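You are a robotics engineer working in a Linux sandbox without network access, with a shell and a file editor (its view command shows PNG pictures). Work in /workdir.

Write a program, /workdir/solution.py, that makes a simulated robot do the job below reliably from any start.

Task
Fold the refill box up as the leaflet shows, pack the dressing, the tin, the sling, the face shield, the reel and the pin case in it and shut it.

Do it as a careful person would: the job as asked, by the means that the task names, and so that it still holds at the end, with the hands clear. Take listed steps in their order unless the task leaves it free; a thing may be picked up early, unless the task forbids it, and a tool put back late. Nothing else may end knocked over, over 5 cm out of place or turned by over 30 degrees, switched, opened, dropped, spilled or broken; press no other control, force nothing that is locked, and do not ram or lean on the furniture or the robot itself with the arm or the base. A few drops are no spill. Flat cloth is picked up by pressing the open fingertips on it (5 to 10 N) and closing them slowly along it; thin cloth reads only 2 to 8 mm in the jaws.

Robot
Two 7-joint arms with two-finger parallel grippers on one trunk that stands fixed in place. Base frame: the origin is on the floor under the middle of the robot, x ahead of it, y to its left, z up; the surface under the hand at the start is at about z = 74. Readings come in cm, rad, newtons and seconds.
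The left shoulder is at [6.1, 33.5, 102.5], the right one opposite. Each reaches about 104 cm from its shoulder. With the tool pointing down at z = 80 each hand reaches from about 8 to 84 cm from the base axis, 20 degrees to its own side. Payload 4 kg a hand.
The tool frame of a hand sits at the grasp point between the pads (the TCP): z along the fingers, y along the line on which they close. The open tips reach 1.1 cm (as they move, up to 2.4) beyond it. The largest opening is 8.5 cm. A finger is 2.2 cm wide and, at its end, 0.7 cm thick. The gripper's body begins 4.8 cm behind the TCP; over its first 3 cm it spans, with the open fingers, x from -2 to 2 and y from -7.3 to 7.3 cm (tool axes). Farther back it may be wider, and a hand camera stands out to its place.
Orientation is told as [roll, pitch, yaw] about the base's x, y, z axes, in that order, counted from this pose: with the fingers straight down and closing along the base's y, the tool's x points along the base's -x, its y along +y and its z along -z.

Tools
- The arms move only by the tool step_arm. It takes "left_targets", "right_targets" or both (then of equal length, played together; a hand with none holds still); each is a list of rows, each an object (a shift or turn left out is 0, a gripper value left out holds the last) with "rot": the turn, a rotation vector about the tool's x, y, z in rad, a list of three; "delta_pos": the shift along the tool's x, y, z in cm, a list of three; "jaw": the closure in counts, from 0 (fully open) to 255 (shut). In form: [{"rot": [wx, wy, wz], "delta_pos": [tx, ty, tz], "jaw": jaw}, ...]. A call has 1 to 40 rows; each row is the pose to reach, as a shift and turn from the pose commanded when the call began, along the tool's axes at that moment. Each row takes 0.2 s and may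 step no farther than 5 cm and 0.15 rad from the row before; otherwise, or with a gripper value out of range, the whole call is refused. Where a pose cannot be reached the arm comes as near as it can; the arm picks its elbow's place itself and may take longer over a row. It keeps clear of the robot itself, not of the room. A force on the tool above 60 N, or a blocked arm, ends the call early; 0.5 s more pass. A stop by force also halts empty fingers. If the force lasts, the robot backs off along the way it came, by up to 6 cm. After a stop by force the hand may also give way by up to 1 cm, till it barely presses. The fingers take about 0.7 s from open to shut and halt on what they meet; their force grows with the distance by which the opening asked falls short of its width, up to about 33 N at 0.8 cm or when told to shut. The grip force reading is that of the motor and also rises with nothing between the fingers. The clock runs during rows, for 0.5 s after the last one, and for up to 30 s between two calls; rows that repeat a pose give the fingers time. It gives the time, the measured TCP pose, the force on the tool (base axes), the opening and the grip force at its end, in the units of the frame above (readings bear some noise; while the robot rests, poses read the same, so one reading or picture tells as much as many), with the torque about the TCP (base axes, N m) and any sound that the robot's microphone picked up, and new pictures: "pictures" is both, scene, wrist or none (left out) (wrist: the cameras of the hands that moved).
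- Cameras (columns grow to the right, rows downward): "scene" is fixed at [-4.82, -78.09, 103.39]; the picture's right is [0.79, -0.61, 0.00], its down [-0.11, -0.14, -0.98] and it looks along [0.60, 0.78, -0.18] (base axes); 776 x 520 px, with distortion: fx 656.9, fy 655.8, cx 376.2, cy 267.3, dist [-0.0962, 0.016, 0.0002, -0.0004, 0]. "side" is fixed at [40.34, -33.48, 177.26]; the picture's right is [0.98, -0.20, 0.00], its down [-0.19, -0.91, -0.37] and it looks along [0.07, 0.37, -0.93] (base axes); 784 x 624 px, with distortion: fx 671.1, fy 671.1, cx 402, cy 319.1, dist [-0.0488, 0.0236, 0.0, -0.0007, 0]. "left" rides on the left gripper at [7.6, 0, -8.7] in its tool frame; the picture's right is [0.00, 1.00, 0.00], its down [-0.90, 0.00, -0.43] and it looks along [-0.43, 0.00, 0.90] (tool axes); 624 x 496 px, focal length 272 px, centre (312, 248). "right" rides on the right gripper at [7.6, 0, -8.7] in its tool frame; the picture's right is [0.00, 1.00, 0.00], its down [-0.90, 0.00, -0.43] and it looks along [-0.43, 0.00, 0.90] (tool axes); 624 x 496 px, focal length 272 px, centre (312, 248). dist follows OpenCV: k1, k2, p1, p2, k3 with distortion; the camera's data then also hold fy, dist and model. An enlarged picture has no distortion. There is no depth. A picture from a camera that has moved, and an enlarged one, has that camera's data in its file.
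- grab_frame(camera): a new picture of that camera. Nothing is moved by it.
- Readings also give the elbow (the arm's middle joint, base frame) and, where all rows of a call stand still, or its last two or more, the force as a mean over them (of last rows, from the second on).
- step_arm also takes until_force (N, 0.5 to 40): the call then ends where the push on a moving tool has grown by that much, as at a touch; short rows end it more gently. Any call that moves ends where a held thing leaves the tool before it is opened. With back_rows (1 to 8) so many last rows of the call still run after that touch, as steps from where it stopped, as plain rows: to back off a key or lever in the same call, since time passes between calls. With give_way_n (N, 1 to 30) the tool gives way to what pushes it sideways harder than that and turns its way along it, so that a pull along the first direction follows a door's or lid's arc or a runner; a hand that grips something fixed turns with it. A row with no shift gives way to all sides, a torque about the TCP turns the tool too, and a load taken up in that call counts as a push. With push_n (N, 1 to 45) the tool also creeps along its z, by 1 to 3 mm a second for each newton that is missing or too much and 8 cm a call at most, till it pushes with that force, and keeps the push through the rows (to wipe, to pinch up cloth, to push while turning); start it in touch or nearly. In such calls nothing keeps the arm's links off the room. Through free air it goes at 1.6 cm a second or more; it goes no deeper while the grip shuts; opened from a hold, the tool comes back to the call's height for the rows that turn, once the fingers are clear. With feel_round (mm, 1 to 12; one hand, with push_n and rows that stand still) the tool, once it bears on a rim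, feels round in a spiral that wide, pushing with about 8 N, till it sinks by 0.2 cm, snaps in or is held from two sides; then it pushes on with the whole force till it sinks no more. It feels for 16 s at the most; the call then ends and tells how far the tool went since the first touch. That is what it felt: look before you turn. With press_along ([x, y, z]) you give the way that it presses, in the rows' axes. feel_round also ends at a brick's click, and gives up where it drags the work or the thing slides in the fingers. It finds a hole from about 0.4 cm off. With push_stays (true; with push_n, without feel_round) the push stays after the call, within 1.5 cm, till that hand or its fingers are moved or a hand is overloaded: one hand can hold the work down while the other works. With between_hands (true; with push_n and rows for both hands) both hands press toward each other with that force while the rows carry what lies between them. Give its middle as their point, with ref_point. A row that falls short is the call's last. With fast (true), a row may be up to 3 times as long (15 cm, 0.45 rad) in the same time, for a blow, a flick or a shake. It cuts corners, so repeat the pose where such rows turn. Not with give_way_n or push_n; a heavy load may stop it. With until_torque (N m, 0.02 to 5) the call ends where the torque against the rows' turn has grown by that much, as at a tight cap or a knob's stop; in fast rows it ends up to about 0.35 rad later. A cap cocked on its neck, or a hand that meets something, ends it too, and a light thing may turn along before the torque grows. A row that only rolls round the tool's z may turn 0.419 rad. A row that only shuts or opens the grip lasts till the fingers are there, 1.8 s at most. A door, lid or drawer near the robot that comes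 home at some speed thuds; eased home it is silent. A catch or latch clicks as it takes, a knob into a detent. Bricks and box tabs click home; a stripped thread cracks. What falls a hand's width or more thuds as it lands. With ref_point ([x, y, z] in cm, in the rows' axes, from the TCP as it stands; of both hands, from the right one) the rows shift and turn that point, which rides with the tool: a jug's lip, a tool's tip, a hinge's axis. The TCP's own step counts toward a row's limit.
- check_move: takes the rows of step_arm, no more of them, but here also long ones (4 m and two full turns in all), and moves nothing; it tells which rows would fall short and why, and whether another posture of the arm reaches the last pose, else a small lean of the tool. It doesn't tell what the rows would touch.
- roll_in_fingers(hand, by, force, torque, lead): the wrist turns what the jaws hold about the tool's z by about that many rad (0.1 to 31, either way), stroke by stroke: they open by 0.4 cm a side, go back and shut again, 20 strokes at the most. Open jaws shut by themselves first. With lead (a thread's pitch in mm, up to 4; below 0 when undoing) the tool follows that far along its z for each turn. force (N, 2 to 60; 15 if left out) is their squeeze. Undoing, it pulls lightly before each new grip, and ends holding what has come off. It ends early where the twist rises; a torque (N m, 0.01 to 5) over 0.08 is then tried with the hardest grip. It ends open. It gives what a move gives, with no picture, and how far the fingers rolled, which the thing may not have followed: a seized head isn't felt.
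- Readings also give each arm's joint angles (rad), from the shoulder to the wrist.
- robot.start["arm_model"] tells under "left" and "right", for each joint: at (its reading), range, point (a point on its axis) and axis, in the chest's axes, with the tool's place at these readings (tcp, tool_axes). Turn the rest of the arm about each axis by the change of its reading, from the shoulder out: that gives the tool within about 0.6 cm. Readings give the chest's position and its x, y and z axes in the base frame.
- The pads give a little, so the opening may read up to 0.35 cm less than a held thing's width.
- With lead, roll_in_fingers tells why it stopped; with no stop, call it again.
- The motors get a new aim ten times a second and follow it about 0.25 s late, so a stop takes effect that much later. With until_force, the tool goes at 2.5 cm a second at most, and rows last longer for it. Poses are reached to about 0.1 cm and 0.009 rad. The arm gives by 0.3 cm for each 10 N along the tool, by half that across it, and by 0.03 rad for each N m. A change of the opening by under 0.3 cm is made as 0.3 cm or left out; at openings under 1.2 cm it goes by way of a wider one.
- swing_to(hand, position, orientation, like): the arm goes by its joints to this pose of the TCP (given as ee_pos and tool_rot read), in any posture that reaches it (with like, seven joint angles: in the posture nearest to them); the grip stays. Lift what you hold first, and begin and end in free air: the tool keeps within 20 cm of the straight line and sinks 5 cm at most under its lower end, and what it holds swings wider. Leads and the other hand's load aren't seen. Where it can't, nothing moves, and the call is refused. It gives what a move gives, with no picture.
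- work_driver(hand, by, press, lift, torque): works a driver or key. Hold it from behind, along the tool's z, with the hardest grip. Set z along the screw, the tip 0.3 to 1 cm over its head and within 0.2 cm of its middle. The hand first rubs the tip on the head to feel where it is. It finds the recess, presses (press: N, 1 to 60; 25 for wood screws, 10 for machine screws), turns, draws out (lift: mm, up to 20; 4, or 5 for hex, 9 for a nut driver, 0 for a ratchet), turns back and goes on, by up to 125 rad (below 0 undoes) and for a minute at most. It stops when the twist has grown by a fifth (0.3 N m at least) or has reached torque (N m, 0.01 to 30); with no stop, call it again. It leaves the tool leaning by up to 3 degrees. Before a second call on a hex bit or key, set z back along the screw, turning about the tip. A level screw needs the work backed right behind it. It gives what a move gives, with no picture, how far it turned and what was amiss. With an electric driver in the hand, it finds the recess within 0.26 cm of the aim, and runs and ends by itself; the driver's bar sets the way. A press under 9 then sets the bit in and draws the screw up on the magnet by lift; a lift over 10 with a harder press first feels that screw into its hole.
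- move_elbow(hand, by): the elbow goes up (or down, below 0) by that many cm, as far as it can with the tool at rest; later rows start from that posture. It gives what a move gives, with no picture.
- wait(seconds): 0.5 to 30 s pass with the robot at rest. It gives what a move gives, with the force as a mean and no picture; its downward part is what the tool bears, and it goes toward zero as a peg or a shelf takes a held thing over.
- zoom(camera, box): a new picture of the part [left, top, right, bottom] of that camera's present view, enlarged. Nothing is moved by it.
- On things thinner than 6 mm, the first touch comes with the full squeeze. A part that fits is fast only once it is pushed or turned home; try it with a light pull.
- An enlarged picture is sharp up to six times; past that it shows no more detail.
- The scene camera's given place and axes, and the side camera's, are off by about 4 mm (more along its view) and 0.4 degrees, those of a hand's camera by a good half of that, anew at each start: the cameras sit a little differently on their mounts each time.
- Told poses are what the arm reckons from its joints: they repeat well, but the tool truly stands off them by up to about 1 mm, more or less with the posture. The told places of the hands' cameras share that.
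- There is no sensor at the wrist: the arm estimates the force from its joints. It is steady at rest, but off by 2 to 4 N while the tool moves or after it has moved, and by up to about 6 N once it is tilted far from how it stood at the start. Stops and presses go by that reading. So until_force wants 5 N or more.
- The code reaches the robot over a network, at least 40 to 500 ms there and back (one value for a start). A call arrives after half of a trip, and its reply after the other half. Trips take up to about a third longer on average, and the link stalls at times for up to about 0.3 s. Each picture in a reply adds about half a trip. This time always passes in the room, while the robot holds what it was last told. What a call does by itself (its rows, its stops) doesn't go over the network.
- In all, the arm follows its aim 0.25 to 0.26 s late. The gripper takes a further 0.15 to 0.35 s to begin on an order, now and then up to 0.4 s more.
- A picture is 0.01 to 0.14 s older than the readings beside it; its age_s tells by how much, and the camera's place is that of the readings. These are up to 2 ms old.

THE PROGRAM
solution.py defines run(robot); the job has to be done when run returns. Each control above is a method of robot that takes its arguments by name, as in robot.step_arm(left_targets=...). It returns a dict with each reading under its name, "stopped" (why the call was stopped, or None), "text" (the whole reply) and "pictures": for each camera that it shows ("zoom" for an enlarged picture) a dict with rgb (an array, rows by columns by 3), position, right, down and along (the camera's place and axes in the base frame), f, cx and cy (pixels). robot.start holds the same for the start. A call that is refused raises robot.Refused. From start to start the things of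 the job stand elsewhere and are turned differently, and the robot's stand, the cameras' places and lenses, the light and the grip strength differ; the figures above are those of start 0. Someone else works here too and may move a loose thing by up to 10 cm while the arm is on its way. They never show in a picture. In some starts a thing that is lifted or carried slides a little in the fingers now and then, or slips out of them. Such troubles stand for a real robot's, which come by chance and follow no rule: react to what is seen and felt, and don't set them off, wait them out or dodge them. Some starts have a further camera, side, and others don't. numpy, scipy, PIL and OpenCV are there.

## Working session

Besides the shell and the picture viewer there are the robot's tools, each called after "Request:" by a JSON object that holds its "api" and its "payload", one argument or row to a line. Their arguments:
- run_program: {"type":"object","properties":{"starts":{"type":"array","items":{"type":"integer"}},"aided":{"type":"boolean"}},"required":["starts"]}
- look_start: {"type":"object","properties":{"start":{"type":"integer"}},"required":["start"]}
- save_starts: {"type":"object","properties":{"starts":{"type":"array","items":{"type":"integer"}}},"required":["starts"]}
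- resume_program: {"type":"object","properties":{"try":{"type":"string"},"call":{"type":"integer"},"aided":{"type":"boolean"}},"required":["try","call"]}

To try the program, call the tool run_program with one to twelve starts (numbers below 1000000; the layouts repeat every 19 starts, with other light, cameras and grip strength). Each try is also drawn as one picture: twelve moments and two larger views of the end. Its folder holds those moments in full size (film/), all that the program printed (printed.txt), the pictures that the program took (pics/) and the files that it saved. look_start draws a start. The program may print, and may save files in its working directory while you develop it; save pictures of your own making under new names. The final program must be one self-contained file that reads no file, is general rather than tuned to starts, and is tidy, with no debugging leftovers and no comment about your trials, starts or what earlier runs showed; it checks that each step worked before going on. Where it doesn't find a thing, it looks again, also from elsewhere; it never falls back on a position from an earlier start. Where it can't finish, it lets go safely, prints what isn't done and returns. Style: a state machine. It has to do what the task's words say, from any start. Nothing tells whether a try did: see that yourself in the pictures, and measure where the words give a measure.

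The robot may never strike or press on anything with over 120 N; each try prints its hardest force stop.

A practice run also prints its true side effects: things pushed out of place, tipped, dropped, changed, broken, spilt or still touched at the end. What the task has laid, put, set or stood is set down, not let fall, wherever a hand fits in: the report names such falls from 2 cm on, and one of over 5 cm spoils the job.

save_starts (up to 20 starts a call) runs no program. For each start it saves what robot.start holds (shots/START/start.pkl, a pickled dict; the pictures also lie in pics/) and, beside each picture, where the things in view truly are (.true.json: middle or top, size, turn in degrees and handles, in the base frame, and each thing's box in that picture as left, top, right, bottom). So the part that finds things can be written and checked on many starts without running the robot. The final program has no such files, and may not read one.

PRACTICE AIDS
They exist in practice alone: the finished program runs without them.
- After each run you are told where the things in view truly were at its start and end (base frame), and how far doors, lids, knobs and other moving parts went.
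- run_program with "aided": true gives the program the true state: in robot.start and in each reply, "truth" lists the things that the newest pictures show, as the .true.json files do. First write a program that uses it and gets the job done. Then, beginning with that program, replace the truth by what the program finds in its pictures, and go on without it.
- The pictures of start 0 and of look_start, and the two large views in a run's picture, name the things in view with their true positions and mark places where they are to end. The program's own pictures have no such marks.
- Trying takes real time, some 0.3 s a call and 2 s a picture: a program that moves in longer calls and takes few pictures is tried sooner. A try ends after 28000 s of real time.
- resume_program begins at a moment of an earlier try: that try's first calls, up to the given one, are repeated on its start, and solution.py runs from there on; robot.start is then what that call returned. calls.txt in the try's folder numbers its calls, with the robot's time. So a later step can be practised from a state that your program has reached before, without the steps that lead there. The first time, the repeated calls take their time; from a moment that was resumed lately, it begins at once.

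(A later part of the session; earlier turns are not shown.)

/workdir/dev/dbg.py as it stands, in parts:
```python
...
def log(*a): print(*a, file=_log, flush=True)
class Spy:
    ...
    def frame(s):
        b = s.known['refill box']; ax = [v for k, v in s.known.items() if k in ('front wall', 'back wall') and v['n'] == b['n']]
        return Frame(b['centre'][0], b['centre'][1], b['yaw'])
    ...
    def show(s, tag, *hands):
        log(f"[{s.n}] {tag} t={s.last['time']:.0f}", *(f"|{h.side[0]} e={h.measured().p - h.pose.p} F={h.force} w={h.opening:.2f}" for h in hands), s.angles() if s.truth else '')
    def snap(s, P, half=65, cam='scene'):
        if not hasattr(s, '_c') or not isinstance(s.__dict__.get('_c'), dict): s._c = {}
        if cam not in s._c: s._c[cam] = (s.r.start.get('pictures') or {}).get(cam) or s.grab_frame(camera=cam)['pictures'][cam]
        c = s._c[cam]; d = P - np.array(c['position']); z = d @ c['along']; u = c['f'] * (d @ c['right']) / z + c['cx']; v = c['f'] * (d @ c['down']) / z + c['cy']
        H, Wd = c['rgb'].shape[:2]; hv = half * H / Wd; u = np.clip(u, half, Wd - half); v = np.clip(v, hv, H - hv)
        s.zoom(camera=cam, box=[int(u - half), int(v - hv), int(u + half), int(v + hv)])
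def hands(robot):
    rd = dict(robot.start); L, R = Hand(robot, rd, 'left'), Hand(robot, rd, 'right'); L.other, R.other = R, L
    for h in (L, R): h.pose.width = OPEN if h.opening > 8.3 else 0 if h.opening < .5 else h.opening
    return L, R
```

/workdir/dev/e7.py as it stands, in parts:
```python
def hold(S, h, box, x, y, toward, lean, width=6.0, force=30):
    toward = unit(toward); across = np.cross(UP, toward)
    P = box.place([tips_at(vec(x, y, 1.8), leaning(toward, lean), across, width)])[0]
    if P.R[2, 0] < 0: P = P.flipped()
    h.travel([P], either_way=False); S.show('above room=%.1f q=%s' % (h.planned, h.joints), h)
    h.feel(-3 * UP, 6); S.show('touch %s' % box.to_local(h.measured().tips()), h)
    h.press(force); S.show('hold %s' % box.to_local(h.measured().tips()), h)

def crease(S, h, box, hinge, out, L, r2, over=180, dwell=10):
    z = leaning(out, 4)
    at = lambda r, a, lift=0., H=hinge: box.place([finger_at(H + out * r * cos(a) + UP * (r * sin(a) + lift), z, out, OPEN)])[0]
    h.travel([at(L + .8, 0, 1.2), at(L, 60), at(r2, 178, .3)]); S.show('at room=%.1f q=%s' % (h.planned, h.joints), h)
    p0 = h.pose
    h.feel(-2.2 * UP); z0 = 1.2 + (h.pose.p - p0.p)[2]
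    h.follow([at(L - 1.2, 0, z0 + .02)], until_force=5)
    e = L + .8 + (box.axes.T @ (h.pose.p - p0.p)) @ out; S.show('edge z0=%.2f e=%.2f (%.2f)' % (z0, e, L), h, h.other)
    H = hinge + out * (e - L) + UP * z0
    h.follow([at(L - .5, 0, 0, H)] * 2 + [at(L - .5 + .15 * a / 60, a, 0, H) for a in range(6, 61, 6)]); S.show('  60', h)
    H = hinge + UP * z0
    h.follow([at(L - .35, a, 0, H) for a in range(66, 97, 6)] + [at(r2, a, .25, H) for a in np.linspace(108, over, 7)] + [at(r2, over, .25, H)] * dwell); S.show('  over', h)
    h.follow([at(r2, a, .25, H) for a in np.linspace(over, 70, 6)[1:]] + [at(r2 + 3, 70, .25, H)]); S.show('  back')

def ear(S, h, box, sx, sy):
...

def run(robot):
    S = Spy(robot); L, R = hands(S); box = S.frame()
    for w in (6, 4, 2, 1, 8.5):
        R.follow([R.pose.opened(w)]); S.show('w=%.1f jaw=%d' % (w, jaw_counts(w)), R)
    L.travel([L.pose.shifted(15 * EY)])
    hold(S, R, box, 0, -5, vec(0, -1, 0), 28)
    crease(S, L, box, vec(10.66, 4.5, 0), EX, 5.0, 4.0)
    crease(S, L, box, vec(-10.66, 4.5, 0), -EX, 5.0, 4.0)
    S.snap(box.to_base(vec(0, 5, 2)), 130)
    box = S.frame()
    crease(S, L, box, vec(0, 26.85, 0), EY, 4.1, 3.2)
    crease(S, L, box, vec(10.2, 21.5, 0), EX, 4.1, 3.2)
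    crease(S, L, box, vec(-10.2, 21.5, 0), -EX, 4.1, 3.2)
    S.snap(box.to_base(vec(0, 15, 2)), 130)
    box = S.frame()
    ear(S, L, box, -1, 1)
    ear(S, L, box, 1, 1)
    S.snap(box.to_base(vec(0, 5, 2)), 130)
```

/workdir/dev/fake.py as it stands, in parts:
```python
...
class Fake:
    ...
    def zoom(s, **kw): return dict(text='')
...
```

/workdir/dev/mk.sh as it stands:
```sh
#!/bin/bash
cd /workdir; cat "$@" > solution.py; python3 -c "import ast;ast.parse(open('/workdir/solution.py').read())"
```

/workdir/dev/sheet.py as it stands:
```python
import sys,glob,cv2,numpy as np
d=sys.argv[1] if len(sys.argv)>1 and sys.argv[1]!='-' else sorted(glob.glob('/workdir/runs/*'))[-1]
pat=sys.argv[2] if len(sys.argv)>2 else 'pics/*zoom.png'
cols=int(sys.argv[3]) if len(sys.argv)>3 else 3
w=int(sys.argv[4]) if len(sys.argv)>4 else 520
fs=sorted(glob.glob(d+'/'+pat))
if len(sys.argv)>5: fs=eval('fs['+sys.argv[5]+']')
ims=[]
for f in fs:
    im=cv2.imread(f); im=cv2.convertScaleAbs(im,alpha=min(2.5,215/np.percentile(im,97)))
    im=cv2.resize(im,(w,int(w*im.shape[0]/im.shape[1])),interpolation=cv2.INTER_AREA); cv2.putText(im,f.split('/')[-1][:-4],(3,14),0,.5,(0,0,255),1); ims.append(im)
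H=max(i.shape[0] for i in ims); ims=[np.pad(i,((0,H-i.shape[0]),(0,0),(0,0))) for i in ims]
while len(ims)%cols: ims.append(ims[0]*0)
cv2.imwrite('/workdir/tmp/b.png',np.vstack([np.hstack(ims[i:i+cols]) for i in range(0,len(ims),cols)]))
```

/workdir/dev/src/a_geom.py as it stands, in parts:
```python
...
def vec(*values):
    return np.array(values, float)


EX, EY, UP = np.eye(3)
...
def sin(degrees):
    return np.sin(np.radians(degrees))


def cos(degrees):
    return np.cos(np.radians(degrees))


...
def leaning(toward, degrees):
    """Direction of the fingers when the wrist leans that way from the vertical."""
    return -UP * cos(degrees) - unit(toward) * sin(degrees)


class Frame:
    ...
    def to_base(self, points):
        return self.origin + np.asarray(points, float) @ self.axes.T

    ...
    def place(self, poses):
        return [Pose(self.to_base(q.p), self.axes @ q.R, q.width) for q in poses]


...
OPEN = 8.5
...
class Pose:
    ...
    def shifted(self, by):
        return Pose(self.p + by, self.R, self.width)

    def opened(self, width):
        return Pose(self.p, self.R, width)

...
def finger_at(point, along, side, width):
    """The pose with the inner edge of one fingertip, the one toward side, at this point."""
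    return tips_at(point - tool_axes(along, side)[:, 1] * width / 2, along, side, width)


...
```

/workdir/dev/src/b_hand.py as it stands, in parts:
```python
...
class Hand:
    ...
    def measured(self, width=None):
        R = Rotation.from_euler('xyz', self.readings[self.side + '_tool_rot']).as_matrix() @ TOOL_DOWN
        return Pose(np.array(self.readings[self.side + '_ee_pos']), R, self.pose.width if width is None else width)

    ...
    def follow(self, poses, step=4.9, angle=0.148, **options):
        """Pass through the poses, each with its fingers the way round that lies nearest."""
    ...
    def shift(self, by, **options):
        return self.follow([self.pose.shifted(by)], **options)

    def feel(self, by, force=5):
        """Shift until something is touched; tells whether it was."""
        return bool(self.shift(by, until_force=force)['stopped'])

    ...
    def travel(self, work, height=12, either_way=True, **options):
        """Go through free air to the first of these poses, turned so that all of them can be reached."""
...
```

View /workdir/runs/014_start10/film.png

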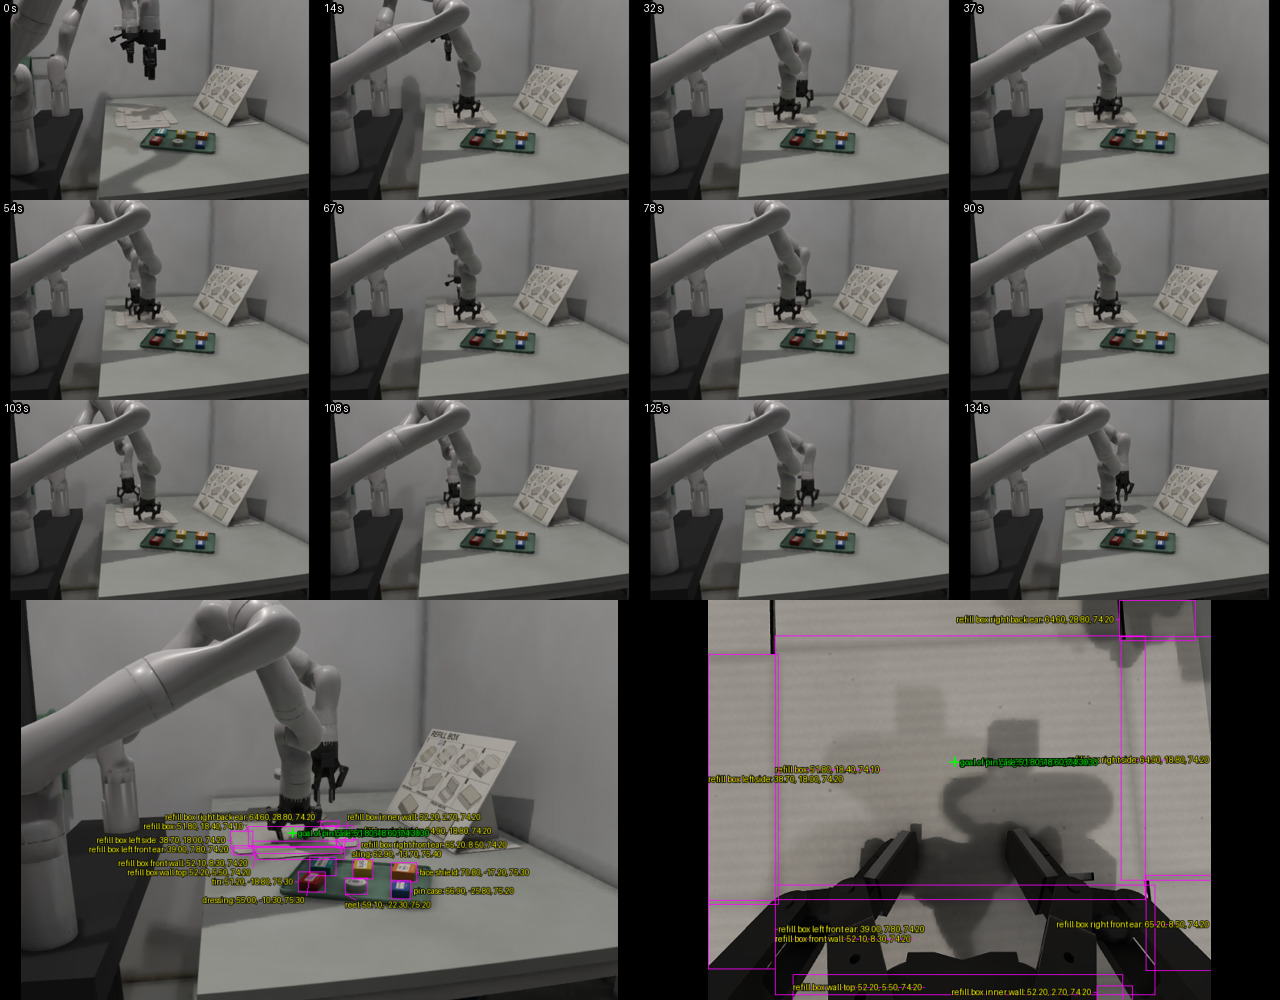

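```bash
cd /workdir && python3 - <<'E'
s=open('dev/e7.py').read()
a=s.index('def crease'); b=s.index('def ear')
s=s[:a]+'''def crease(S, h, box, hinge, out, L, r2, slide, over=180, dwell=10, want=11):
    z = leaning(out, 4)
    def at(x, zz, s=0.): return box.place([finger_at(hinge + out * x + UP * zz + slide * s, z, out, OPEN)])[0]
    arc = lambda r, a, dx=0., dz=0., s=0.: at(r * cos(a) + dx, r * sin(a) + dz, s)
    h.travel([at(L + .8, 1.2), arc(L, 60), arc(L, 90), arc(r2, 120, s=.6), arc(r2, 178, 0, .3, 1)]); S.show('at room=%.1f q=%s' % (h.planned, h.joints), h)
    p0 = h.pose
    h.feel(-2.2 * UP); z0 = 1.2 + (h.pose.p - p0.p)[2]
    h.follow([at(L - 1.2, z0 + .02)], until_force=5)
    e = L + .8 + (box.axes.T @ (h.pose.p - p0.p)) @ out; S.show('edge z0=%.2f e=%.2f (%.2f)' % (z0, e, L), h, h.other)
    pre = .8
    for i in range(3):
        h.follow([at(e - pre, z0 + .02)] * 2); f = h.force @ box.axes @ out; S.show('  pre=%.2f f=%.1f' % (pre, f), h, h.other)
        if f > want - 2: break
        pre += min(.6, (want - f) * .09)
    dx = lambda a: np.interp(a, [35, 75], [e - L - pre, -.3])
    h.follow([arc(L, a, dx(a), z0) for a in range(6, 31, 6)]); S.show('  30', h)
    h.follow([arc(L, a, dx(a), z0) for a in range(36, 61, 6)]); S.show('  60', h)
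    h.follow([arc(L - (a - 60) / 60, a, dx(a), z0) for a in range(68, 97, 7)] + [arc(r2, a, 0, z0 + .25, min(1, (a - 96) / 40)) for a in np.linspace(108, over, 7)] + [arc(r2, over, 0, z0 + .25, 1)] * dwell); S.show('  over', h)
    h.follow([arc(r2, a, 0, z0 + .25, 1) for a in np.linspace(over, 70, 6)[1:]] + [arc(r2 + 3, 70, 0, 0, 1)]); S.show('  back')

'''+s[b:s.index('def run')]+'''def run(robot):
    S = Spy(robot); L, R = hands(S); box = S.frame()
    L.travel([L.pose.shifted(22 * EY + 5 * UP)])
    hold(S, R, box, 0, 14.5, vec(0, -1, 0), 36, force=40)
    crease(S, L, box, vec(3, 26.85, 0), EY, 4.1, 3.2, 5 * EX)
    crease(S, L, box, vec(10.2, 20, 0), EX, 4.1, 3.2, 3 * EY)
    crease(S, L, box, vec(-10.2, 20, 0), -EX, 4.1, 3.2, 3 * EY)
    S.snap(box.to_base(vec(0, 15, 2)), 110)
    box = S.frame()
    hold(S, R, box, -2.5, -3, vec(0, -1, 0), 28, force=40)
    crease(S, L, box, vec(10.66, 2, 0), EX, 5.0, 4.0, 4 * EY)
    L.shift(8 * EY + 6 * UP)
    hold(S, R, box, 2.5, -3, vec(0, -1, 0), 28, force=40)
    crease(S, L, box, vec(-10.66, 2, 0), -EX, 5.0, 4.0, 4 * EY)
    S.snap(box.to_base(vec(0, 5, 2)), 110)
    box = S.frame()
    ear(S, L, box, -1, 1)
    ear(S, L, box, 1, 1)
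    S.snap(box.to_base(vec(0, 5, 2)), 110)
'''
open('dev/e7.py','w').write(s)
E
dev/mk.sh dev/src/a_geom.py dev/src/b_hand.py dev/model.py dev/dbg.py dev/e7.py; python3 dev/fake.py 10; grep -E "room" tmp/log.txt | cut -c1-80
```

```text
[2] above room=5.2 q=[ 0.53  1.29 -0.77  0.95  0.43  0.6   0.62] t=10 |r e=[0. 0
[5] at room=0.9 q=[-0.26  0.82  0.08  1.6  -0.18  0.75  0.46] t=15 |l e=[-0. -0.
[15] at room=1.5 q=[ 0.16  1.    0.5   1.28 -0.47  1.05 -1.14] t=35 |l e=[-0.  0
[25] at room=1.5 q=[ 0.06  0.61  0.32  2.24 -0.67  0.32 -0.72] t=53 |l e=[ 0. -0
[36] above room=8.3 q=[ 0.28  1.05 -0.71  1.48  0.47  0.46  0.58] t=72 |r e=[ 0.
[39] at room=1.3 q=[ 0.45  1.04  0.52  1.18 -0.51  1.12 -1.44] t=78 |l e=[-0.  0
[50] above room=10.1 q=[ 0.24  1.13 -0.75  1.31  0.46  0.59  0.67] t=98 |r e=[0.
[53] at room=1.3 q=[ 0.64  0.61  0.37  2.23 -0.64  0.32 -1.28] t=103 |l e=[ 0. -
[64] ear room=6.7 q=[ 0.45  0.53  0.46  2.31 -0.6   0.41 -1.04] t=121 |l e=[ 0. 
[68] ear room=3.0 q=[ 0.32  1.02  0.57  1.18 -0.54  1.09 -1.28] t=131 |l e=[-0. 
```

Request:
{"api": "run_program", "payload": {
  "starts": [10],
  "aided": true
}}

```text
start 10: the program crashed; ended at 75 s after 31 calls; force stops 0; side effects: none; picture: runs/015_start10/film.png
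truly, at the start (base frame, cm): refill box middle [51.7, 18.5, 74.1], turned -1.0 degrees; dressing middle [55.0, -10.3, 75.3], turned 68.0 degrees; refill box inside top [51.7, 18.7, 74.3], turned -1.0 degrees; tin middle [51.2, -18.8, 75.3], turned 61.0 degrees; sling middle [62.9, -13.7, 75.4], turned 71.0 degrees; face shield middle [70.8, -17.2, 75.3], turned 63.0 degrees; reel middle [59.1, -22.3, 75.2], turned 64.0 degrees; pin case middle [66.9, -25.8, 75.2], turned 67.0 degrees; refill box left front ear middle [38.5, 8.4, 74.1], turned to -0.0 degrees (shut 90.0, open 0.0); refill tray middle [61.0, -18.0, 74.6], turned 66.0 degrees; refill box front wall middle [51.6, 8.4, 74.1], turned to -0.0 degrees (shut 90.0, open 0.0); refill box left side middle [38.6, 18.7, 74.1], turned to 0.0 degrees (shut 90.0, open 0.0); refill box wall top middle [51.6, 5.6, 74.1], turned to -0.0 degrees (shut 90.0, open 0.0); refill box inner wall middle [51.5, 2.9, 74.1], turned to -0.0 degrees (shut 90.0, open 0.0); refill box left back ear middle [38.8, 28.7, 74.1], turned to 0.0 degrees (shut 90.0, open 0.0); refill box back wall middle [51.9, 28.6, 74.1], turned to -0.0 degrees (shut 90.0, open 0.0)
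truly, at the end (base frame, cm): refill box middle [52.0, 18.6, 74.2], turned -1.0 degrees; dressing middle [55.0, -10.3, 75.3], turned 68.0 degrees; refill box inside top [52.0, 18.8, 74.3], turned -1.0 degrees; tin middle [51.2, -18.8, 75.3], turned 61.0 degrees; sling middle [62.9, -13.7, 75.4], turned 71.0 degrees; face shield middle [70.8, -17.2, 75.3], turned 63.0 degrees; reel middle [59.1, -22.3, 75.2], turned 64.0 degrees; pin case middle [66.9, -25.8, 75.2], turned 67.0 degrees; refill box left lid wing middle [40.3, 38.8, 74.2], turned to 0.2 degrees (shut 90.0, open 0.0); refill box back wall middle [52.2, 28.7, 74.2], turned to -0.0 degrees (shut 90.0, open 0.0); refill box lid middle [52.3, 38.3, 74.1], turned to 0.0 degrees (shut 90.0, open 0.0); refill box lid flap middle [52.5, 47.4, 74.6], turned to 11.7 degrees (shut 90.0, open 0.0); refill box left back ear middle [39.1, 28.9, 74.2], turned to -0.0 degrees (shut 90.0, open 0.0); refill box right back ear middle [65.3, 28.5, 74.2], turned to -0.0 degrees (shut 90.0, open 0.0); refill box right lid wing middle [64.4, 38.4, 74.6], turned to 13.9 degrees (shut 90.0, open 0.0); refill box left side middle [38.9, 18.8, 74.2], turned to 0.0 degrees (shut 90.0, open 0.0)
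truly, parts that move: refill box left front ear turns from 90 (shut) to 0 (open) degrees: -0 at the start, -0 to -0 on the way, -0 at the end; refill box front wall turns from 90 (shut) to 0 (open) degrees: -0 at the start, -0 to -0 on the way, -0 at the end; refill box left side turns from 90 (shut) to 0 (open) degrees: 0 at the start, 0 to 0 on the way, 0 at the end; refill box wall top turns from 90 (shut) to 0 (open) degrees: -0 at the start, -0 to -0 on the way, -0 at the end; refill box inner wall turns from 90 (shut) to 0 (open) degrees: -0 at the start, -0 to -0 on the way, -0 at the end; refill box left back ear turns from 90 (shut) to 0 (open) degrees: 0 at the start, 0 to 0 on the way, -0 at the end; refill box back wall turns from 90 (shut) to 0 (open) degrees: -0 at the start, -0.1 to -0 on the way, -0 at the end; refill box left lid wing turns from 90 (shut) to 0 (open) degrees: 0 at the start, 0 to 0.2 on the way, 0.2 at the end
Traceback (most recent call last):
  File "solution.py", line 389, in run
    hold(S, R, box, -2.5, -3, vec(0, -1, 0), 28, force=40)
    ~~~~^^^^^^^^^^^^^^^^^^^^^^^^^^^^^^^^^^^^^^^^^^^^^^^^^^
  File "solution.py", line 345, in hold
    h.travel([P], either_way=False); S.show('above room=%.1f q=%s' % (h.planned, h.joints), h)
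    ~~~~~~~~^^^^^^^^^^^^^^^^^^^^^^^
  File "solution.py", line 295, in travel
    return self.follow(best[2], **options)
           ~~~~~~~~~~~^^^^^^^^^^^^^^^^^^^^
  File "solution.py", line 236, in follow
    raise Trouble(f'the {self.side} hand was stopped: {reply["stopped"]}')
<run_path>.Trouble: the right hand was stopped: stopped in row 3 (right hand): the held thing left the tool; the commanded pose is now the measured one
```

```bash
cd /workdir && cat $(ls -d runs/* | tail -1)/log.txt | cut -c1-200; python3 dev/sheet.py - 'pics/*zoom.png' 3 520
```

```text
[2] above room=5.2 q=[ 0.53  1.29 -0.77  0.94  0.43  0.6   0.62] t=10 |r e=[-0.03  0.01 -0.06] F=[ 0.1  1.4 -0.6] w=6.04  box=[51.7, 18.5, 74.1],-1,0
[3] touch [ 0.05 14.58  1.05] t=11 |r e=[0. 0. 0.] F=[ 0.6 -0.9  0.9] w=6.04  box=[51.7, 18.6, 74.2],-1,0
[4] hold [ 0.07 14.64  0.96] t=13 |r e=[0. 0. 0.] F=[-3.  -6.1 18.7] w=6.32  box=[51.7, 18.6, 74.2],-1,0
[5] at room=0.6 q=[-0.27  0.82  0.05  1.6  -0.15  0.74  0.44] t=16 |l e=[ 0.08 -0.02  0.14] F=[-0.6 -0.4  0.5] w=8.52  box=[51.8, 18.6, 74.2],-1,0
[7] edge z0=-0.05 e=4.15 (4.10) t=19 |l e=[0. 0. 0.] F=[0.2 2.  0.3] w=8.52 |r e=[ 0.08  0.11 -0.15] F=[ -6.3 -10.8  34.8] w=6.68  box=[51.8, 18.6, 74.2],-1,0
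[8]   pre=0.80 f=11.1 t=20 |l e=[0.06 0.74 0.01] F=[ 1.6 11.1 -1.2] w=8.56 |r e=[ 0.08  0.11 -0.15] F=[ -6.6 -10.9  34.6] w=6.68 LF=1 box=[51.8, 18.6, 74.2],-1,0
[9]   30 t=22 |l e=[0.07 0.7  0.01] F=[-0.1  9.1 -1. ] w=8.56 LF=31 box=[51.8, 18.6, 74.2],-1,0
[10]   60 t=25 |l e=[ 0.04  0.02 -0.15] F=[-0.5 -0.1 -0.8] w=8.52 LF=12 box=[51.8, 18.6, 74.2],-1,0
[11]   over t=30 |l e=[0.09 0.03 0.02] F=[-2.   0.1  2.1] w=8.52 LF=12 box=[51.8, 18.6, 74.2],-1,0
[12]   back t=32 LF=12 box=[51.8, 18.6, 74.2],-1,0
[13] at room=1.5 q=[ 0.13  0.99  0.45  1.28 -0.43  1.04 -1.17] t=36 |l e=[ 0.03  0.02 -0.08] F=[0.  0.7 0.1] w=8.52 LF=12 box=[51.8, 18.6, 74.2],-1,0
[15] edge z0=-0.06 e=4.03 (4.10) t=40 |l e=[0. 0. 0.] F=[ 1.1  0.6 -1.1] w=8.52 |r e=[ 0.09  0.13 -0.15] F=[ -6.4 -10.2  34.8] w=6.68 LF=12 RLW=1 box=[51.8, 18.6, 74.2],-1,0
[16]   pre=0.80 f=12.4 t=41 |l e=[0.73 0.04 0.23] F=[12.4  1.5  0. ] w=8.56 |r e=[ 0.09  0.14 -0.15] F=[ -6.6 -10.3  35. ] w=6.68 LF=12 RLW=4 box=[51.8, 18.6, 74.2],-1,0
[17]   30 t=43 |l e=[0.52 0.03 0.22] F=[8.7 1.3 0. ] w=8.56 LF=12 RLW=34 box=[51.8, 18.6, 74.2],-1,0
[18]   60 t=44 |l e=[-0.02 -0.08 -0.03] F=[ 0.2 -0.1 -1.6] w=8.52 LF=12 RLW=14 box=[51.8, 18.6, 74.2],-1,0
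[19]   over t=50 |l e=[ 0.   -0.06 -0.01] F=[-1.8 -1.3  2.9] w=8.52 LF=12 RLW=14 box=[51.8, 18.6, 74.2],-1,0
[20]   back t=52 LF=12 RLW=14 box=[51.8, 18.6, 74.2],-1,0
[21] at room=1.5 q=[ 0.01  0.6   0.25  2.24 -0.59  0.29 -0.79] t=55 |l e=[ 0.03 -0.03 -0.06] F=[ 0.3 -1.4 -0.6] w=8.52 LF=12 RLW=14 box=[51.8, 18.6, 74.2],-1,0
[23] edge z0=-0.00 e=3.98 (4.10) t=58 |l e=[0. 0. 0.] F=[-0.1 -0.3  0.1] w=8.52 |r e=[ 0.14  0.2  -0.12] F=[-5.8 -8.9 33.9] w=6.64 LF=12 RLW=14 box=[51.8, 18.7, 74.2],-1,0
[24]   pre=0.80 f=8.7 t=60 |l e=[-0.65  0.08 -0.06] F=[-8.7  2.8  2.6] w=8.56 |r e=[ 0.23  0.22 -0.13] F=[-4.9 -7.6 33.4] w=6.64 LF=12 RLW=14 box=[51.9, 18.7, 74.2],-1,0
[25]   pre=1.00 f=10.3 t=61 |l e=[-0.74  0.1  -0.1 ] F=[-10.2   3.2   3.6] w=8.56 |r e=[ 0.3   0.25 -0.12] F=[-4.5 -7.3 33.2] w=6.60 LF=12 RLW=14 box=[52.0, 18.7, 74.2],-1,0
[26]   30 t=63 |l e=[-0.1  -0.04 -0.02] F=[-1.1  0.2  0.4] w=8.52 LF=12 RLW=14 box=[52.1, 18.8, 74.2],-1,0
[27]   60 t=65 |l e=[-0.16 -0.03 -0.02] F=[-0.8 -0.9 -0.7] w=8.52 LF=12 RLW=14 box=[52.1, 18.8, 74.2],-1,0
[28]   over t=70 |l e=[-0.16 -0.06  0.03] F=[ 0.1 -1.3  1.5] w=8.52 LF=12 RLW=14 box=[52.1, 18.8, 74.2],-1,0
[29]   back t=72 LF=12 RLW=14 box=[52.1, 18.8, 74.2],-1,0
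      (31 step_arm) stopped in row 3 (right hand): the held thing left the tool; the commanded pose is now the measured one
```

View /workdir/tmp/b.png

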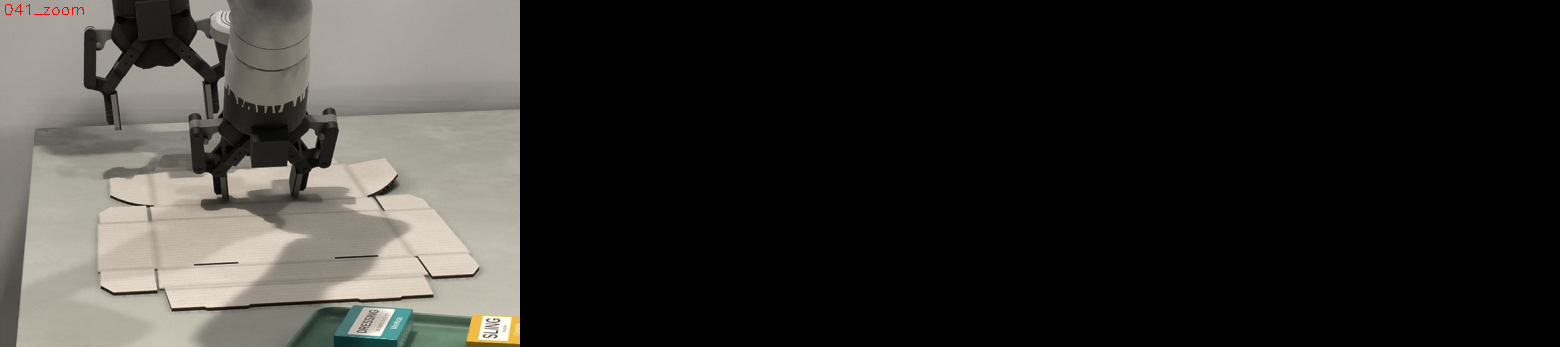

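```bash
cd /workdir && python3 - <<'E'
s=open('dev/e7.py').read()
a=s.index('def crease'); b=s.index('def ear')
s=s[:a]+'''def crease(S, h, box, hinge, out, L, r2, slide, over=180, dwell=10, pre=1.2):
    z = leaning(out, 4)
    def at(x, zz, s=0.): return box.place([finger_at(hinge + out * x + UP * zz + slide * s, z, out, OPEN)])[0]
    arc = lambda r, a, dx=0., dz=0., s=0.: at(r * cos(a) + dx, r * sin(a) + dz, s)
    h.travel([at(L + .8, 1.2), arc(L, 60), arc(L, 90), arc(r2, 120, s=.6), arc(r2, 178, 0, .3, 1)]); S.show('at room=%.1f q=%s' % (h.planned, h.joints), h)
    p0 = h.pose
    h.feel(-2.2 * UP); z0 = 1.2 + (h.pose.p - p0.p)[2]
    h.follow([at(L - 1.2, z0)], until_force=5)
    e = L + .8 + (box.axes.T @ (h.pose.p - p0.p)) @ out; S.show('edge z0=%.2f e=%.2f (%.2f)' % (z0, e, L), h, h.other)
    d = e - L
    h.follow([at(e - pre, z0)] * 2 + [arc(L, a, d - pre, z0 - a / 150) for a in (10, 20, 30, 40)]); S.show('  40', h, h.other)
    h.follow([arc(L, 40, d + 1, z0), at(e + .4, z0 + 1.2), at(e + .3, z0 + .1)]); S.show('  set', h)
    h.follow([at(L * cos(a) + d - .7, z0 + max(.1, L * sin(a) - 1.0)) for a in range(15, 61, 9)]); S.show('  60', h)
    h.follow([at(L * cos(a) + d - .7, z0 + L * sin(a) - 1.0) for a in (70, 80, 90)] + [arc(r2, a, 0, z0 + .25, min(1, (a - 96) / 40)) for a in np.linspace(112, over, 7)] + [arc(r2, over, 0, z0 + .25, 1)] * dwell); S.show('  over', h)
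    h.follow([arc(r2, a, 0, z0 + .25, 1) for a in np.linspace(over, 70, 6)[1:]] + [arc(r2 + 3, 70, 0, 0, 1)]); S.show('  back')

def release(h):
    try: h.follow([h.pose.opened(OPEN).shifted(1.5 * UP)])
    except Trouble as e: log(e)

'''+s[b:]
s=s.replace("    hold(S, R, box, -2.5","    release(R); hold(S, R, box, -2.5").replace("    hold(S, R, box, 2.5","    release(R); hold(S, R, box, 2.5")
open('dev/e7.py','w').write(s)
E
dev/mk.sh dev/src/a_geom.py dev/src/b_hand.py dev/model.py dev/dbg.py dev/e7.py; python3 dev/fake.py 10; cat > dev/l.sh <<'E'
#!/bin/bash
cd /workdir; d=$(ls -d runs/* | tail -1); cut -c1-${1:-190} $d/log.txt | sed 's/e=\[0. 0. 0.\] //g; s/  */ /g'; ls $d/pics/*zoom.png >/dev/null 2>&1 && python3 dev/sheet.py - 'pics/*zoom.png' ${2:-3} ${3:-520}; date
E
chmod +x dev/l.sh
```

```text
(no output)
```

Request:
{"api": "run_program", "payload": {
  "starts": [10],
  "aided": true
}}

```text
start 10: the program ran to its end; ended at 153 s after 64 calls; force stops 0; side effects: rf is still touched; picture: runs/016_start10/film.png
truly, at the start (base frame, cm): refill box middle [51.7, 18.5, 74.1], turned -1.0 degrees; dressing middle [55.0, -10.3, 75.3], turned 68.0 degrees; refill box inside top [51.7, 18.7, 74.3], turned -1.0 degrees; tin middle [51.2, -18.8, 75.3], turned 61.0 degrees; sling middle [62.9, -13.7, 75.4], turned 71.0 degrees; face shield middle [70.8, -17.2, 75.3], turned 63.0 degrees; reel middle [59.1, -22.3, 75.2], turned 64.0 degrees; pin case middle [66.9, -25.8, 75.2], turned 67.0 degrees; refill box left front ear middle [38.5, 8.4, 74.1], turned to -0.0 degrees (shut 90.0, open 0.0); refill tray middle [61.0, -18.0, 74.6], turned 66.0 degrees; refill box front wall middle [51.6, 8.4, 74.1], turned to -0.0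 degrees (shut 90.0, open 0.0); refill box left side middle [38.6, 18.7, 74.1], turned to 0.0 degrees (shut 90.0, open 0.0); refill box wall top middle [51.6, 5.6, 74.1], turned to -0.0 degrees (shut 90.0, open 0.0); refill box inner wall middle [51.5, 2.9, 74.1], turned to -0.0 degrees (shut 90.0, open 0.0); refill box left back ear middle [38.8, 28.7, 74.1], turned to 0.0 degrees (shut 90.0, open 0.0); refill box back wall middle [51.9, 28.6, 74.1], turned to -0.0 degrees (shut 90.0, open 0.0)
truly, at the end (base frame, cm): refill box middle [53.0, 18.6, 74.1], turned -2.0 degrees; dressing middle [55.0, -10.3, 75.3], turned 68.0 degrees; refill box inside top [53.0, 18.7, 74.3], turned -2.0 degrees; tin middle [51.2, -18.8, 75.3], turned 61.0 degrees; sling middle [62.9, -13.7, 75.4], turned 71.0 degrees; face shield middle [70.8, -17.2, 75.3], turned 63.0 degrees; reel middle [59.1, -22.3, 75.2], turned 64.0 degrees; pin case middle [66.9, -25.8, 75.2], turned 67.0 degrees; refill box front wall middle [52.7, 8.4, 74.2], turned to 0.0 degrees (shut 90.0, open 0.0); refill box right side middle [63.9, 18.2, 76.6], turned to 84.3 degrees (shut 90.0, open 0.0); refill box right back ear middle [65.5, 27.9, 76.5], turned to -26.0 degrees (shut 90.0, open 0.0); refill box wall top middle [52.6, 5.7, 74.2], turned to -0.0 degrees (shut 90.0, open 0.0); refill box right front ear middle [65.2, 8.4, 76.4], turned to -34.0 degrees (shut 90.0, open 0.0); refill box inner wall middle [52.5, 2.9, 74.2], turned to -0.0 degrees (shut 90.0, open 0.0); refill box back wall middle [53.4, 28.7, 74.2], turned to 0.0 degrees (shut 90.0, open 0.0); refill box left side middle [39.9, 19.0, 74.2], turned to 0.0 degrees (shut 90.0, open 0.0)
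truly, parts that move: refill box left front ear turns from 90 (shut) to 0 (open) degrees: -0 at the start, -0 to 0.1 on the way, 0.1 at the end; refill box front wall turns from 90 (shut) to 0 (open) degrees: -0 at the start, -0 to 0.1 on the way, 0 at the end; refill box left side turns from 90 (shut) to 0 (open) degrees: 0 at the start, 0 to 0 on the way, 0 at the end; refill box wall top turns from 90 (shut) to 0 (open) degrees: -0 at the start, -0 to -0 on the way, -0 at the end; refill box inner wall turns from 90 (shut) to 0 (open) degrees: -0 at the start, -0 to -0 on the way, -0 at the end; refill box left back ear turns from 90 (shut) to 0 (open) degrees: 0 at the start, 0 to 0 on the way, 0 at the end; refill box back wall turns from 90 (shut) to 0 (open) degrees: -0 at the start, -0.1 to -0 on the way, 0 at the end; refill box left lid wing turns from 90 (shut) to 0 (open) degrees: 0 at the start, 0 to 4.4 on the way, 4.4 at the end
```

```bash
/workdir/dev/l.sh
```

```text
[2] above room=5.2 q=[ 0.53 1.28 -0.74 0.94 0.39 0.6 0.64] t=10 |r e=[-0.02 0.04 -0. ] F=[ 0.4 1.4 -0.2] w=6.04 box=[51.7, 18.5, 74.1],-1,0
[3] touch [ 0.03 14.55 1.07] t=12 |r F=[ 0.1 -0.3 0.7] w=6.00 box=[51.8, 18.6, 74.2],-1,0
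[4] hold [ 0.1 14.67 0.96] t=13 |r F=[-3.2 -5.1 18.6] w=6.28 box=[51.8, 18.6, 74.2],-1,0
[5] at room=0.6 q=[-0.27 0.82 0.05 1.6 -0.16 0.75 0.44] t=16 |l e=[ 0.09 -0.03 0.1 ] F=[-0.3 -0.3 0.4] w=8.52 box=[51.8, 18.7, 74.2],-1,0
[7] edge z0=-0.05 e=4.18 (4.10) t=19 |l F=[-0.8 1.8 1.8] w=8.52 |r e=[ 0.08 0.09 -0.14] F=[ -6.2 -10.4 34.5] w=6.68 box=[51.8, 18.7, 74.2],-1,0
[8] 40 t=21 |l e=[0.01 1.02 0.27] F=[-3.1 13.6 5.1] w=8.56 |r e=[ 0.08 0.08 -0.15] F=[ -6.4 -10.8 34.7] w=6.68 LF=42 box=[51.8, 18.6, 74.2],-1,0
[9] set t=23 |l e=[ 0.07 0.05 -0.01] F=[-0.7 -1.2 0.5] w=8.52 LF=16 box=[51.8, 18.6, 74.2],-1,0
[10] 60 t=25 |l e=[0.08 0.45 0.04] F=[-0.3 5.5 0.8] w=8.56 LF=65 box=[51.8, 18.6, 74.2],-1,0
[11] over t=30 |l e=[0.08 0.2 0.33] F=[-3.2 1.3 7.3] w=8.56 LF=172 box=[51.8, 18.7, 74.2],-2,0
[12] back t=32 LF=97 box=[51.8, 18.7, 74.2],-2,0
[13] at room=1.4 q=[ 0.14 1. 0.48 1.28 -0.45 1.04 -1.16] t=37 |l e=[ 0.13 -0.04 -0.08] F=[ 0. 0. -0.4] w=8.52 LF=97 box=[51.8, 18.7, 74.2],-2,0
[15] edge z0=-0.05 e=4.45 (4.10) t=40 |l F=[ 1.6 -1.1 1.5] w=8.52 |r e=[ 0.26 0.26 -0.12] F=[-4.6 -7.8 33.4] w=6.64 LF=97 box=[51.8, 18.8, 74.2],-2,0
[16] 40 t=42 |l e=[0.64 0.11 0.5 ] F=[9.7 2.9 4.1] w=8.56 |r e=[ 0.09 0.32 -0.12] F=[-5.5 -6.8 33.7] w=6.64 LF=97 RLW=46 box=[51.7, 18.8, 74.2],-2,0
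[17] set t=44 |l e=[-0.06 -0.03 -0.05] F=[-1.4 1. 0.9] w=8.52 LF=97 RLW=19 box=[51.7, 18.8, 74.2],-2,0
[18] 60 t=46 |l e=[ 0.23 0.06 -0.04] F=[ 4.4 2.1 -0.3] w=8.52 LF=97 RLW=65 box=[51.7, 18.8, 74.2],-2,0
[19] over t=51 |l e=[ 0.15 -0.15 0.38] F=[ 0. -0.6 5.2] w=8.56 LF=97 RLW=172 box=[51.8, 18.9, 74.2],-2,0
[20] back t=53 LF=97 RLW=96 box=[51.8, 18.9, 74.2],-2,0
[21] at room=1.6 q=[ 0.03 0.61 0.28 2.23 -0.6 0.32 -0.78] t=56 |l e=[0.1 0. 0.03] F=[-0.1 -0.5 0.1] w=8.52 LF=97 RLW=96 box=[51.8, 18.9, 74.2],-2,0
[23] edge z0=-0.04 e=3.77 (4.10) t=60 |l F=[-0.2 -0.5 1.3] w=8.52 |r e=[ 0.17 0.4 -0.12] F=[-4.6 -5. 32.9] w=6.60 LF=97 RLW=96 box=[51.8, 18.9, 74.2],-2,0
[24] 40 t=62 |l e=[-0.09 -0.01 -0.04] F=[-0.5 -0.9 -0.5] w=8.52 |r e=[ 0.51 0.4 -0.12] F=[-0.8 -2.8 32.1] w=6.52 LLW=1 LF=97 RLW=96 box=[52.2, 18.9, 74.2],-2,0
[25] set t=63 |l e=[-0.03 0.03 -0.04] F=[ 0.8 -0.3 0.7] w=8.52 LLW=1 LF=97 RLW=96 box=[52.2, 18.9, 74.2],-2,0
[26] 60 t=66 |l e=[-0.08 -0.03 -0.02] F=[-0.6 -0.6 -1.2] w=8.52 LLW=4 LF=97 RLW=96 box=[52.3, 18.9, 74.2],-2,0
[27] over t=71 |l e=[-0.11 -0.07 0.02] F=[-0.2 -0.5 3.7] w=8.52 LLW=4 LF=97 RLW=96 box=[52.3, 18.9, 74.2],-2,0
[28] back t=73 LLW=4 LF=97 RLW=96 box=[52.3, 18.9, 74.2],-2,0
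the right hand fell short
[31] above room=7.9 q=[ 0.29 1.06 -0.68 1.47 0.44 0.46 0.58] t=78 |r e=[-0.12 -0.48 -0.72] F=[1.2 0.5 2. ] w=6.04 LLW=4 LF=97 RLW=96? box=[52.3, 18.4, 74.2],-2,0
[32] touch [-2.53 -3.5 0.9 ] t=79 |r F=[ 0.6 -0.6 2.9] w=6.04 LLW=4 LF=97 RLW=96? box=[52.3, 18.4, 74.2],-2,0
[33] hold [-2.42 -3.4 0.72] t=81 |r F=[-2.4 -6.9 27.7] w=6.48 LLW=4 LF=97 RLW=96? box=[52.4, 18.4, 74.1],-2,0
[34] at room=1.6 q=[ 0.41 1.05 0.46 1.15 -0.45 1.12 -1.46] t=84 |l e=[-0.25 -0.03 -0.15] F=[ 0.3 0.1 -0.2] w=8.52 LLW=4? LF=97? RLW=96? box=[52.4, 18.4, 74.1],-2,0
[36] edge z0=-0.03 e=4.89 (5.00) t=87 |l F=[1.3 0.1 0.4] w=8.52 |r e=[ 0.02 0.08 -0.11] F=[-5.2 -9.5 38.9] w=6.80 LLW=4? LF=97? RLW=96? box=[52.4, 18.4, 74.1],-2,0
[37] 40 t=89 |l e=[0.71 0.23 0.4 ] F=[11.3 2.1 3.8] w=8.56 |r e=[-0.1 0.2 -0.14] F=[-5.9 -9. 38.2] w=6.80 LLW=4? LF=97? RLW=96? RS=45 box=[52.2, 18.5, 74.1],-2,0
[38] set t=90 |l e=[-0.01 -0. -0.07] F=[-0.5 -1.4 1.4] w=8.52 LLW=4? LF=97? RLW=96? RS=18 box=[52.2, 18.5, 74.1],-2,0
[39] 60 t=93 |l e=[ 0.06 0.05 -0.07] F=[ 3.6 0.5 -3.6] w=8.52 LLW=4? LF=97? RLW=96? RS=68 box=[52.2, 18.5, 74.1],-2,0
[40] over t=97 |l e=[ 0.56 -0.27 0.93] F=[ 3.9 -3.8 13.2] w=8.68 LLW=4? LF=97? RBE=-72 RLW=96? RS=159 box=[52.2, 18.6, 74.1],-2,0
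[41] back t=100 LLW=4? LF=97? RBE=-34 RLW=96? RS=84 box=[52.2, 18.6, 74.1],-2,0
the right hand fell short
[44] above room=10.0 q=[ 0.26 1.12 -0.71 1.3 0.41 0.58 0.69] t=106 |r e=[ 0.03 -0.25 -0.44] F=[ 0.4 -0.1 0.6] w=6.00 LLW=4? LF=97? RBE=-34 RFE=-34 RLW=96 RS=84 box=[52.3, 18.3, 74.2],
[45] touch [ 2.63 -3.22 0.91] t=108 |r F=[ 0.4 -0.5 2. ] w=6.00 LLW=4? LF=97? RBE=-34 RFE=-34 RLW=96 RS=84 box=[52.3, 18.3, 74.1],-2,0
[46] hold [ 2.68 -3.14 0.75] t=109 |r F=[-4. -6.5 23.4] w=6.36 LLW=4? LF=97? RBE=-34 RFE=-34 RLW=96 RS=84 box=[52.3, 18.3, 74.1],-2,0
[47] at room=1.7 q=[ 0.57 0.61 0.3 2.22 -0.52 0.31 -1.37] t=112 |l e=[-0.02 0.02 0.11] F=[ 1.2 -0.8 1.2] w=8.52 LLW=4? LF=97? RBE=-34? RFE=-34 RLW=96? RS=84 box=[52.3, 18.4, 74.1],-2
[49] edge z0=-0.04 e=4.85 (5.00) t=116 |l F=[0.7 0.2 0.9] w=8.52 |r e=[ 0.11 0.2 -0.14] F=[-5.9 -8.2 36.6] w=6.72 LLW=4? LF=97? RBE=-34? RFE=-34 RLW=96? RS=84 box=[52.5, 18.4,
[50] 40 t=118 |l e=[ 0.03 -0.06 -0.06] F=[-0.6 -1.2 -0.6] w=8.52 |r e=[ 0.35 0.35 -0.19] F=[-4.5 -4.5 38.7] w=6.76 LLW=4? LF=97? RBE=-34? RFE=-34 RLW=96? RS=84 box=[53.0, 18.5, 74.1],-2,0
[51] set t=120 |l e=[-0.02 0. -0.08] F=[ 0.6 -0.5 1.3] w=8.52 LLW=4? LF=97? RBE=-34? RFE=-34 RLW=96? RS=84 box=[53.0, 18.5, 74.1],-2,0
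[52] 60 t=123 |l e=[ 0.03 -0. -0.02] F=[-0.5 -1.2 -0.4] w=8.52 LLW=4? LF=97? RBE=-34? RFE=-34 RLW=96? RS=84 box=[53.0, 18.5, 74.1],-2,0
[53] over t=128 |l e=[-0.08 -0.02 0.02] F=[-0.3 -0.5 2.5] w=8.56 LLW=4? LF=97? RBE=-34? RFE=-34 RLW=96? RS=84 box=[53.0, 18.5, 74.1],-2,0
[54] back t=130 LLW=4? LF=97? RBE=-34? RFE=-34 RLW=96? RS=84 box=[53.0, 18.5, 74.1],-2,0
[56] ear room=6.3 q=[ 0.38 0.54 0.38 2.26 -0.47 0.42 -1.14] t=132 |l e=[-0.07 0.07 0. ] F=[0. 0.1 0.3] w=5.04 LLW=4 LF=97? RBE=-34? RFE=-34 RLW=96? RS=84 box=[53.0, 18.5, 74.1],-2,0
[57] round t=135 |l e=[-0.01 -0.03 -0.05] F=[ 0.2 -1. -0.6] w=1.76 LLW=4? LF=97? RBE=-34? RFE=-34 RLW=96? RS=84 box=[53.0, 18.5, 74.1],-2,0
[58] pinch t=138 |l e=[-0.02 -0. -0.07] F=[-1. -0.3 -0.2] w=0.00 LLW=4? LF=97? RBE=-34? RFE=-34 RLW=96? RS=84 box=[53.0, 18.5, 74.1],-2,0
[59] free t=141 |l e=[ 0.02 0.01 -0.01] F=[-0.2 -0.5 -0.3] w=3.00 LLW=4? LF=97? RBE=-34? RFE=-34 RLW=96? RS=84 box=[53.0, 18.5, 74.1],-2,0
[60] ear room=3.1 q=[ 0.25 1.02 0.46 1.06 -0.43 1.16 -1.34] t=143 |l e=[-0.01 -0.03 1.47] F=[-10.3 -0.8 24.6] w=5.56 LLW=4? LF=97? RBE=-36 RFE=-34 RLW=96 RS=82 box=[53.0, 18.6, 74.1],
[61] round t=147 |l e=[-0.04 -0.07 -0.14] F=[0.1 0.4 0.2] w=1.84 LLW=4? LF=97? RBE=-26 RFE=-34 RLW=96? RS=84 box=[53.0, 18.6, 74.1],-2,0
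[62] pinch t=150 |l e=[ 0.13 -0.03 -0.13] F=[ 1.5 -0.9 0. ] w=0.28 LLW=4? LF=97? RBE=-26 RFE=-34 RLW=96? RS=90 box=[53.0, 18.6, 74.1],-2,0
[63] free t=152 |l e=[ 0.03 -0.06 -0.14] F=[-0.3 -1.3 -0.1] w=3.00 LLW=4? LF=97? RBE=-26 RFE=-34 RLW=96? RS=84 box=[53.0, 18.6, 74.1],-2,0
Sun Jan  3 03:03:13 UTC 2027
```

View /workdir/tmp/b.png

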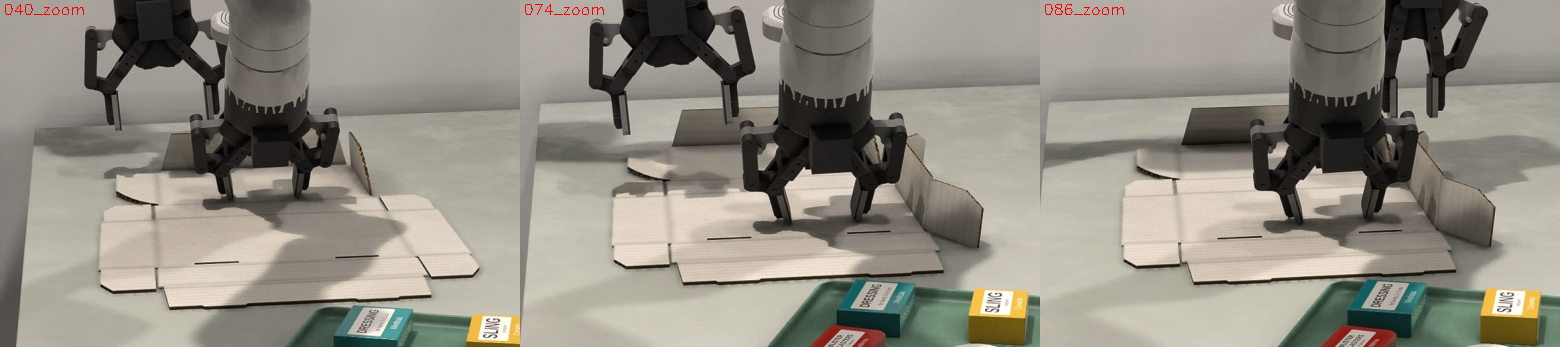

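```bash
cd /workdir && python3 - <<'E'
s=open('dev/e7.py').read()
open('dev/ops.py','w').write(s[:s.index('def run')])
E
cat > dev/e8.py <<'E'
def run(robot):
    S = Spy(robot); h, R = hands(S); box = S.frame()
    hinge, out, L = vec(-10.66, 2, 0), -EX, 5.0
    for tilt in (4, 8):
        z = leaning(out, tilt)
        def at(x, zz, s=0.): return box.place([finger_at(hinge + out * x + UP * zz, z, out, OPEN)])[0]
        arc = lambda r, a, dx=0., dz=0., s=0.: at(r * cos(a) + dx, r * sin(a) + dz, s)
        def sh(t):
            m = h.measured(); S.show(t + ' tilt=%.1f' % np.degrees(np.arcsin(-m.R[:, 2] @ box.axes @ out)), h); S.snap(box.to_base(vec(-11, 2, 1.5)), 42)
        h.travel([at(L + .8, 1.2)], height=4)
        p0 = h.pose
        h.feel(-2.2 * UP); z0 = 1.2 + (h.pose.p - p0.p)[2]
        h.follow([at(L - 1.2, z0)], until_force=5)
        e = L + .8 + (box.axes.T @ (h.pose.p - p0.p)) @ out; sh('edge z0=%.2f e=%.2f' % (z0, e)); d = e - L
        h.follow([at(e - 1.2, z0)] * 2); sh('pre')
        h.follow([arc(L, 6, d - 1.2, z0)] * 2); sh('6')
        h.follow([arc(L, 15, d - 1.2, z0)] * 2); sh('15')
        h.follow([at(L + 1, 2)]); S.show('end')
        if S.known['left side']['now'] > 2: break
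E
dev/mk.sh dev/src/a_geom.py dev/src/b_hand.py dev/model.py dev/dbg.py dev/e8.py
```

```text
(no output)
```

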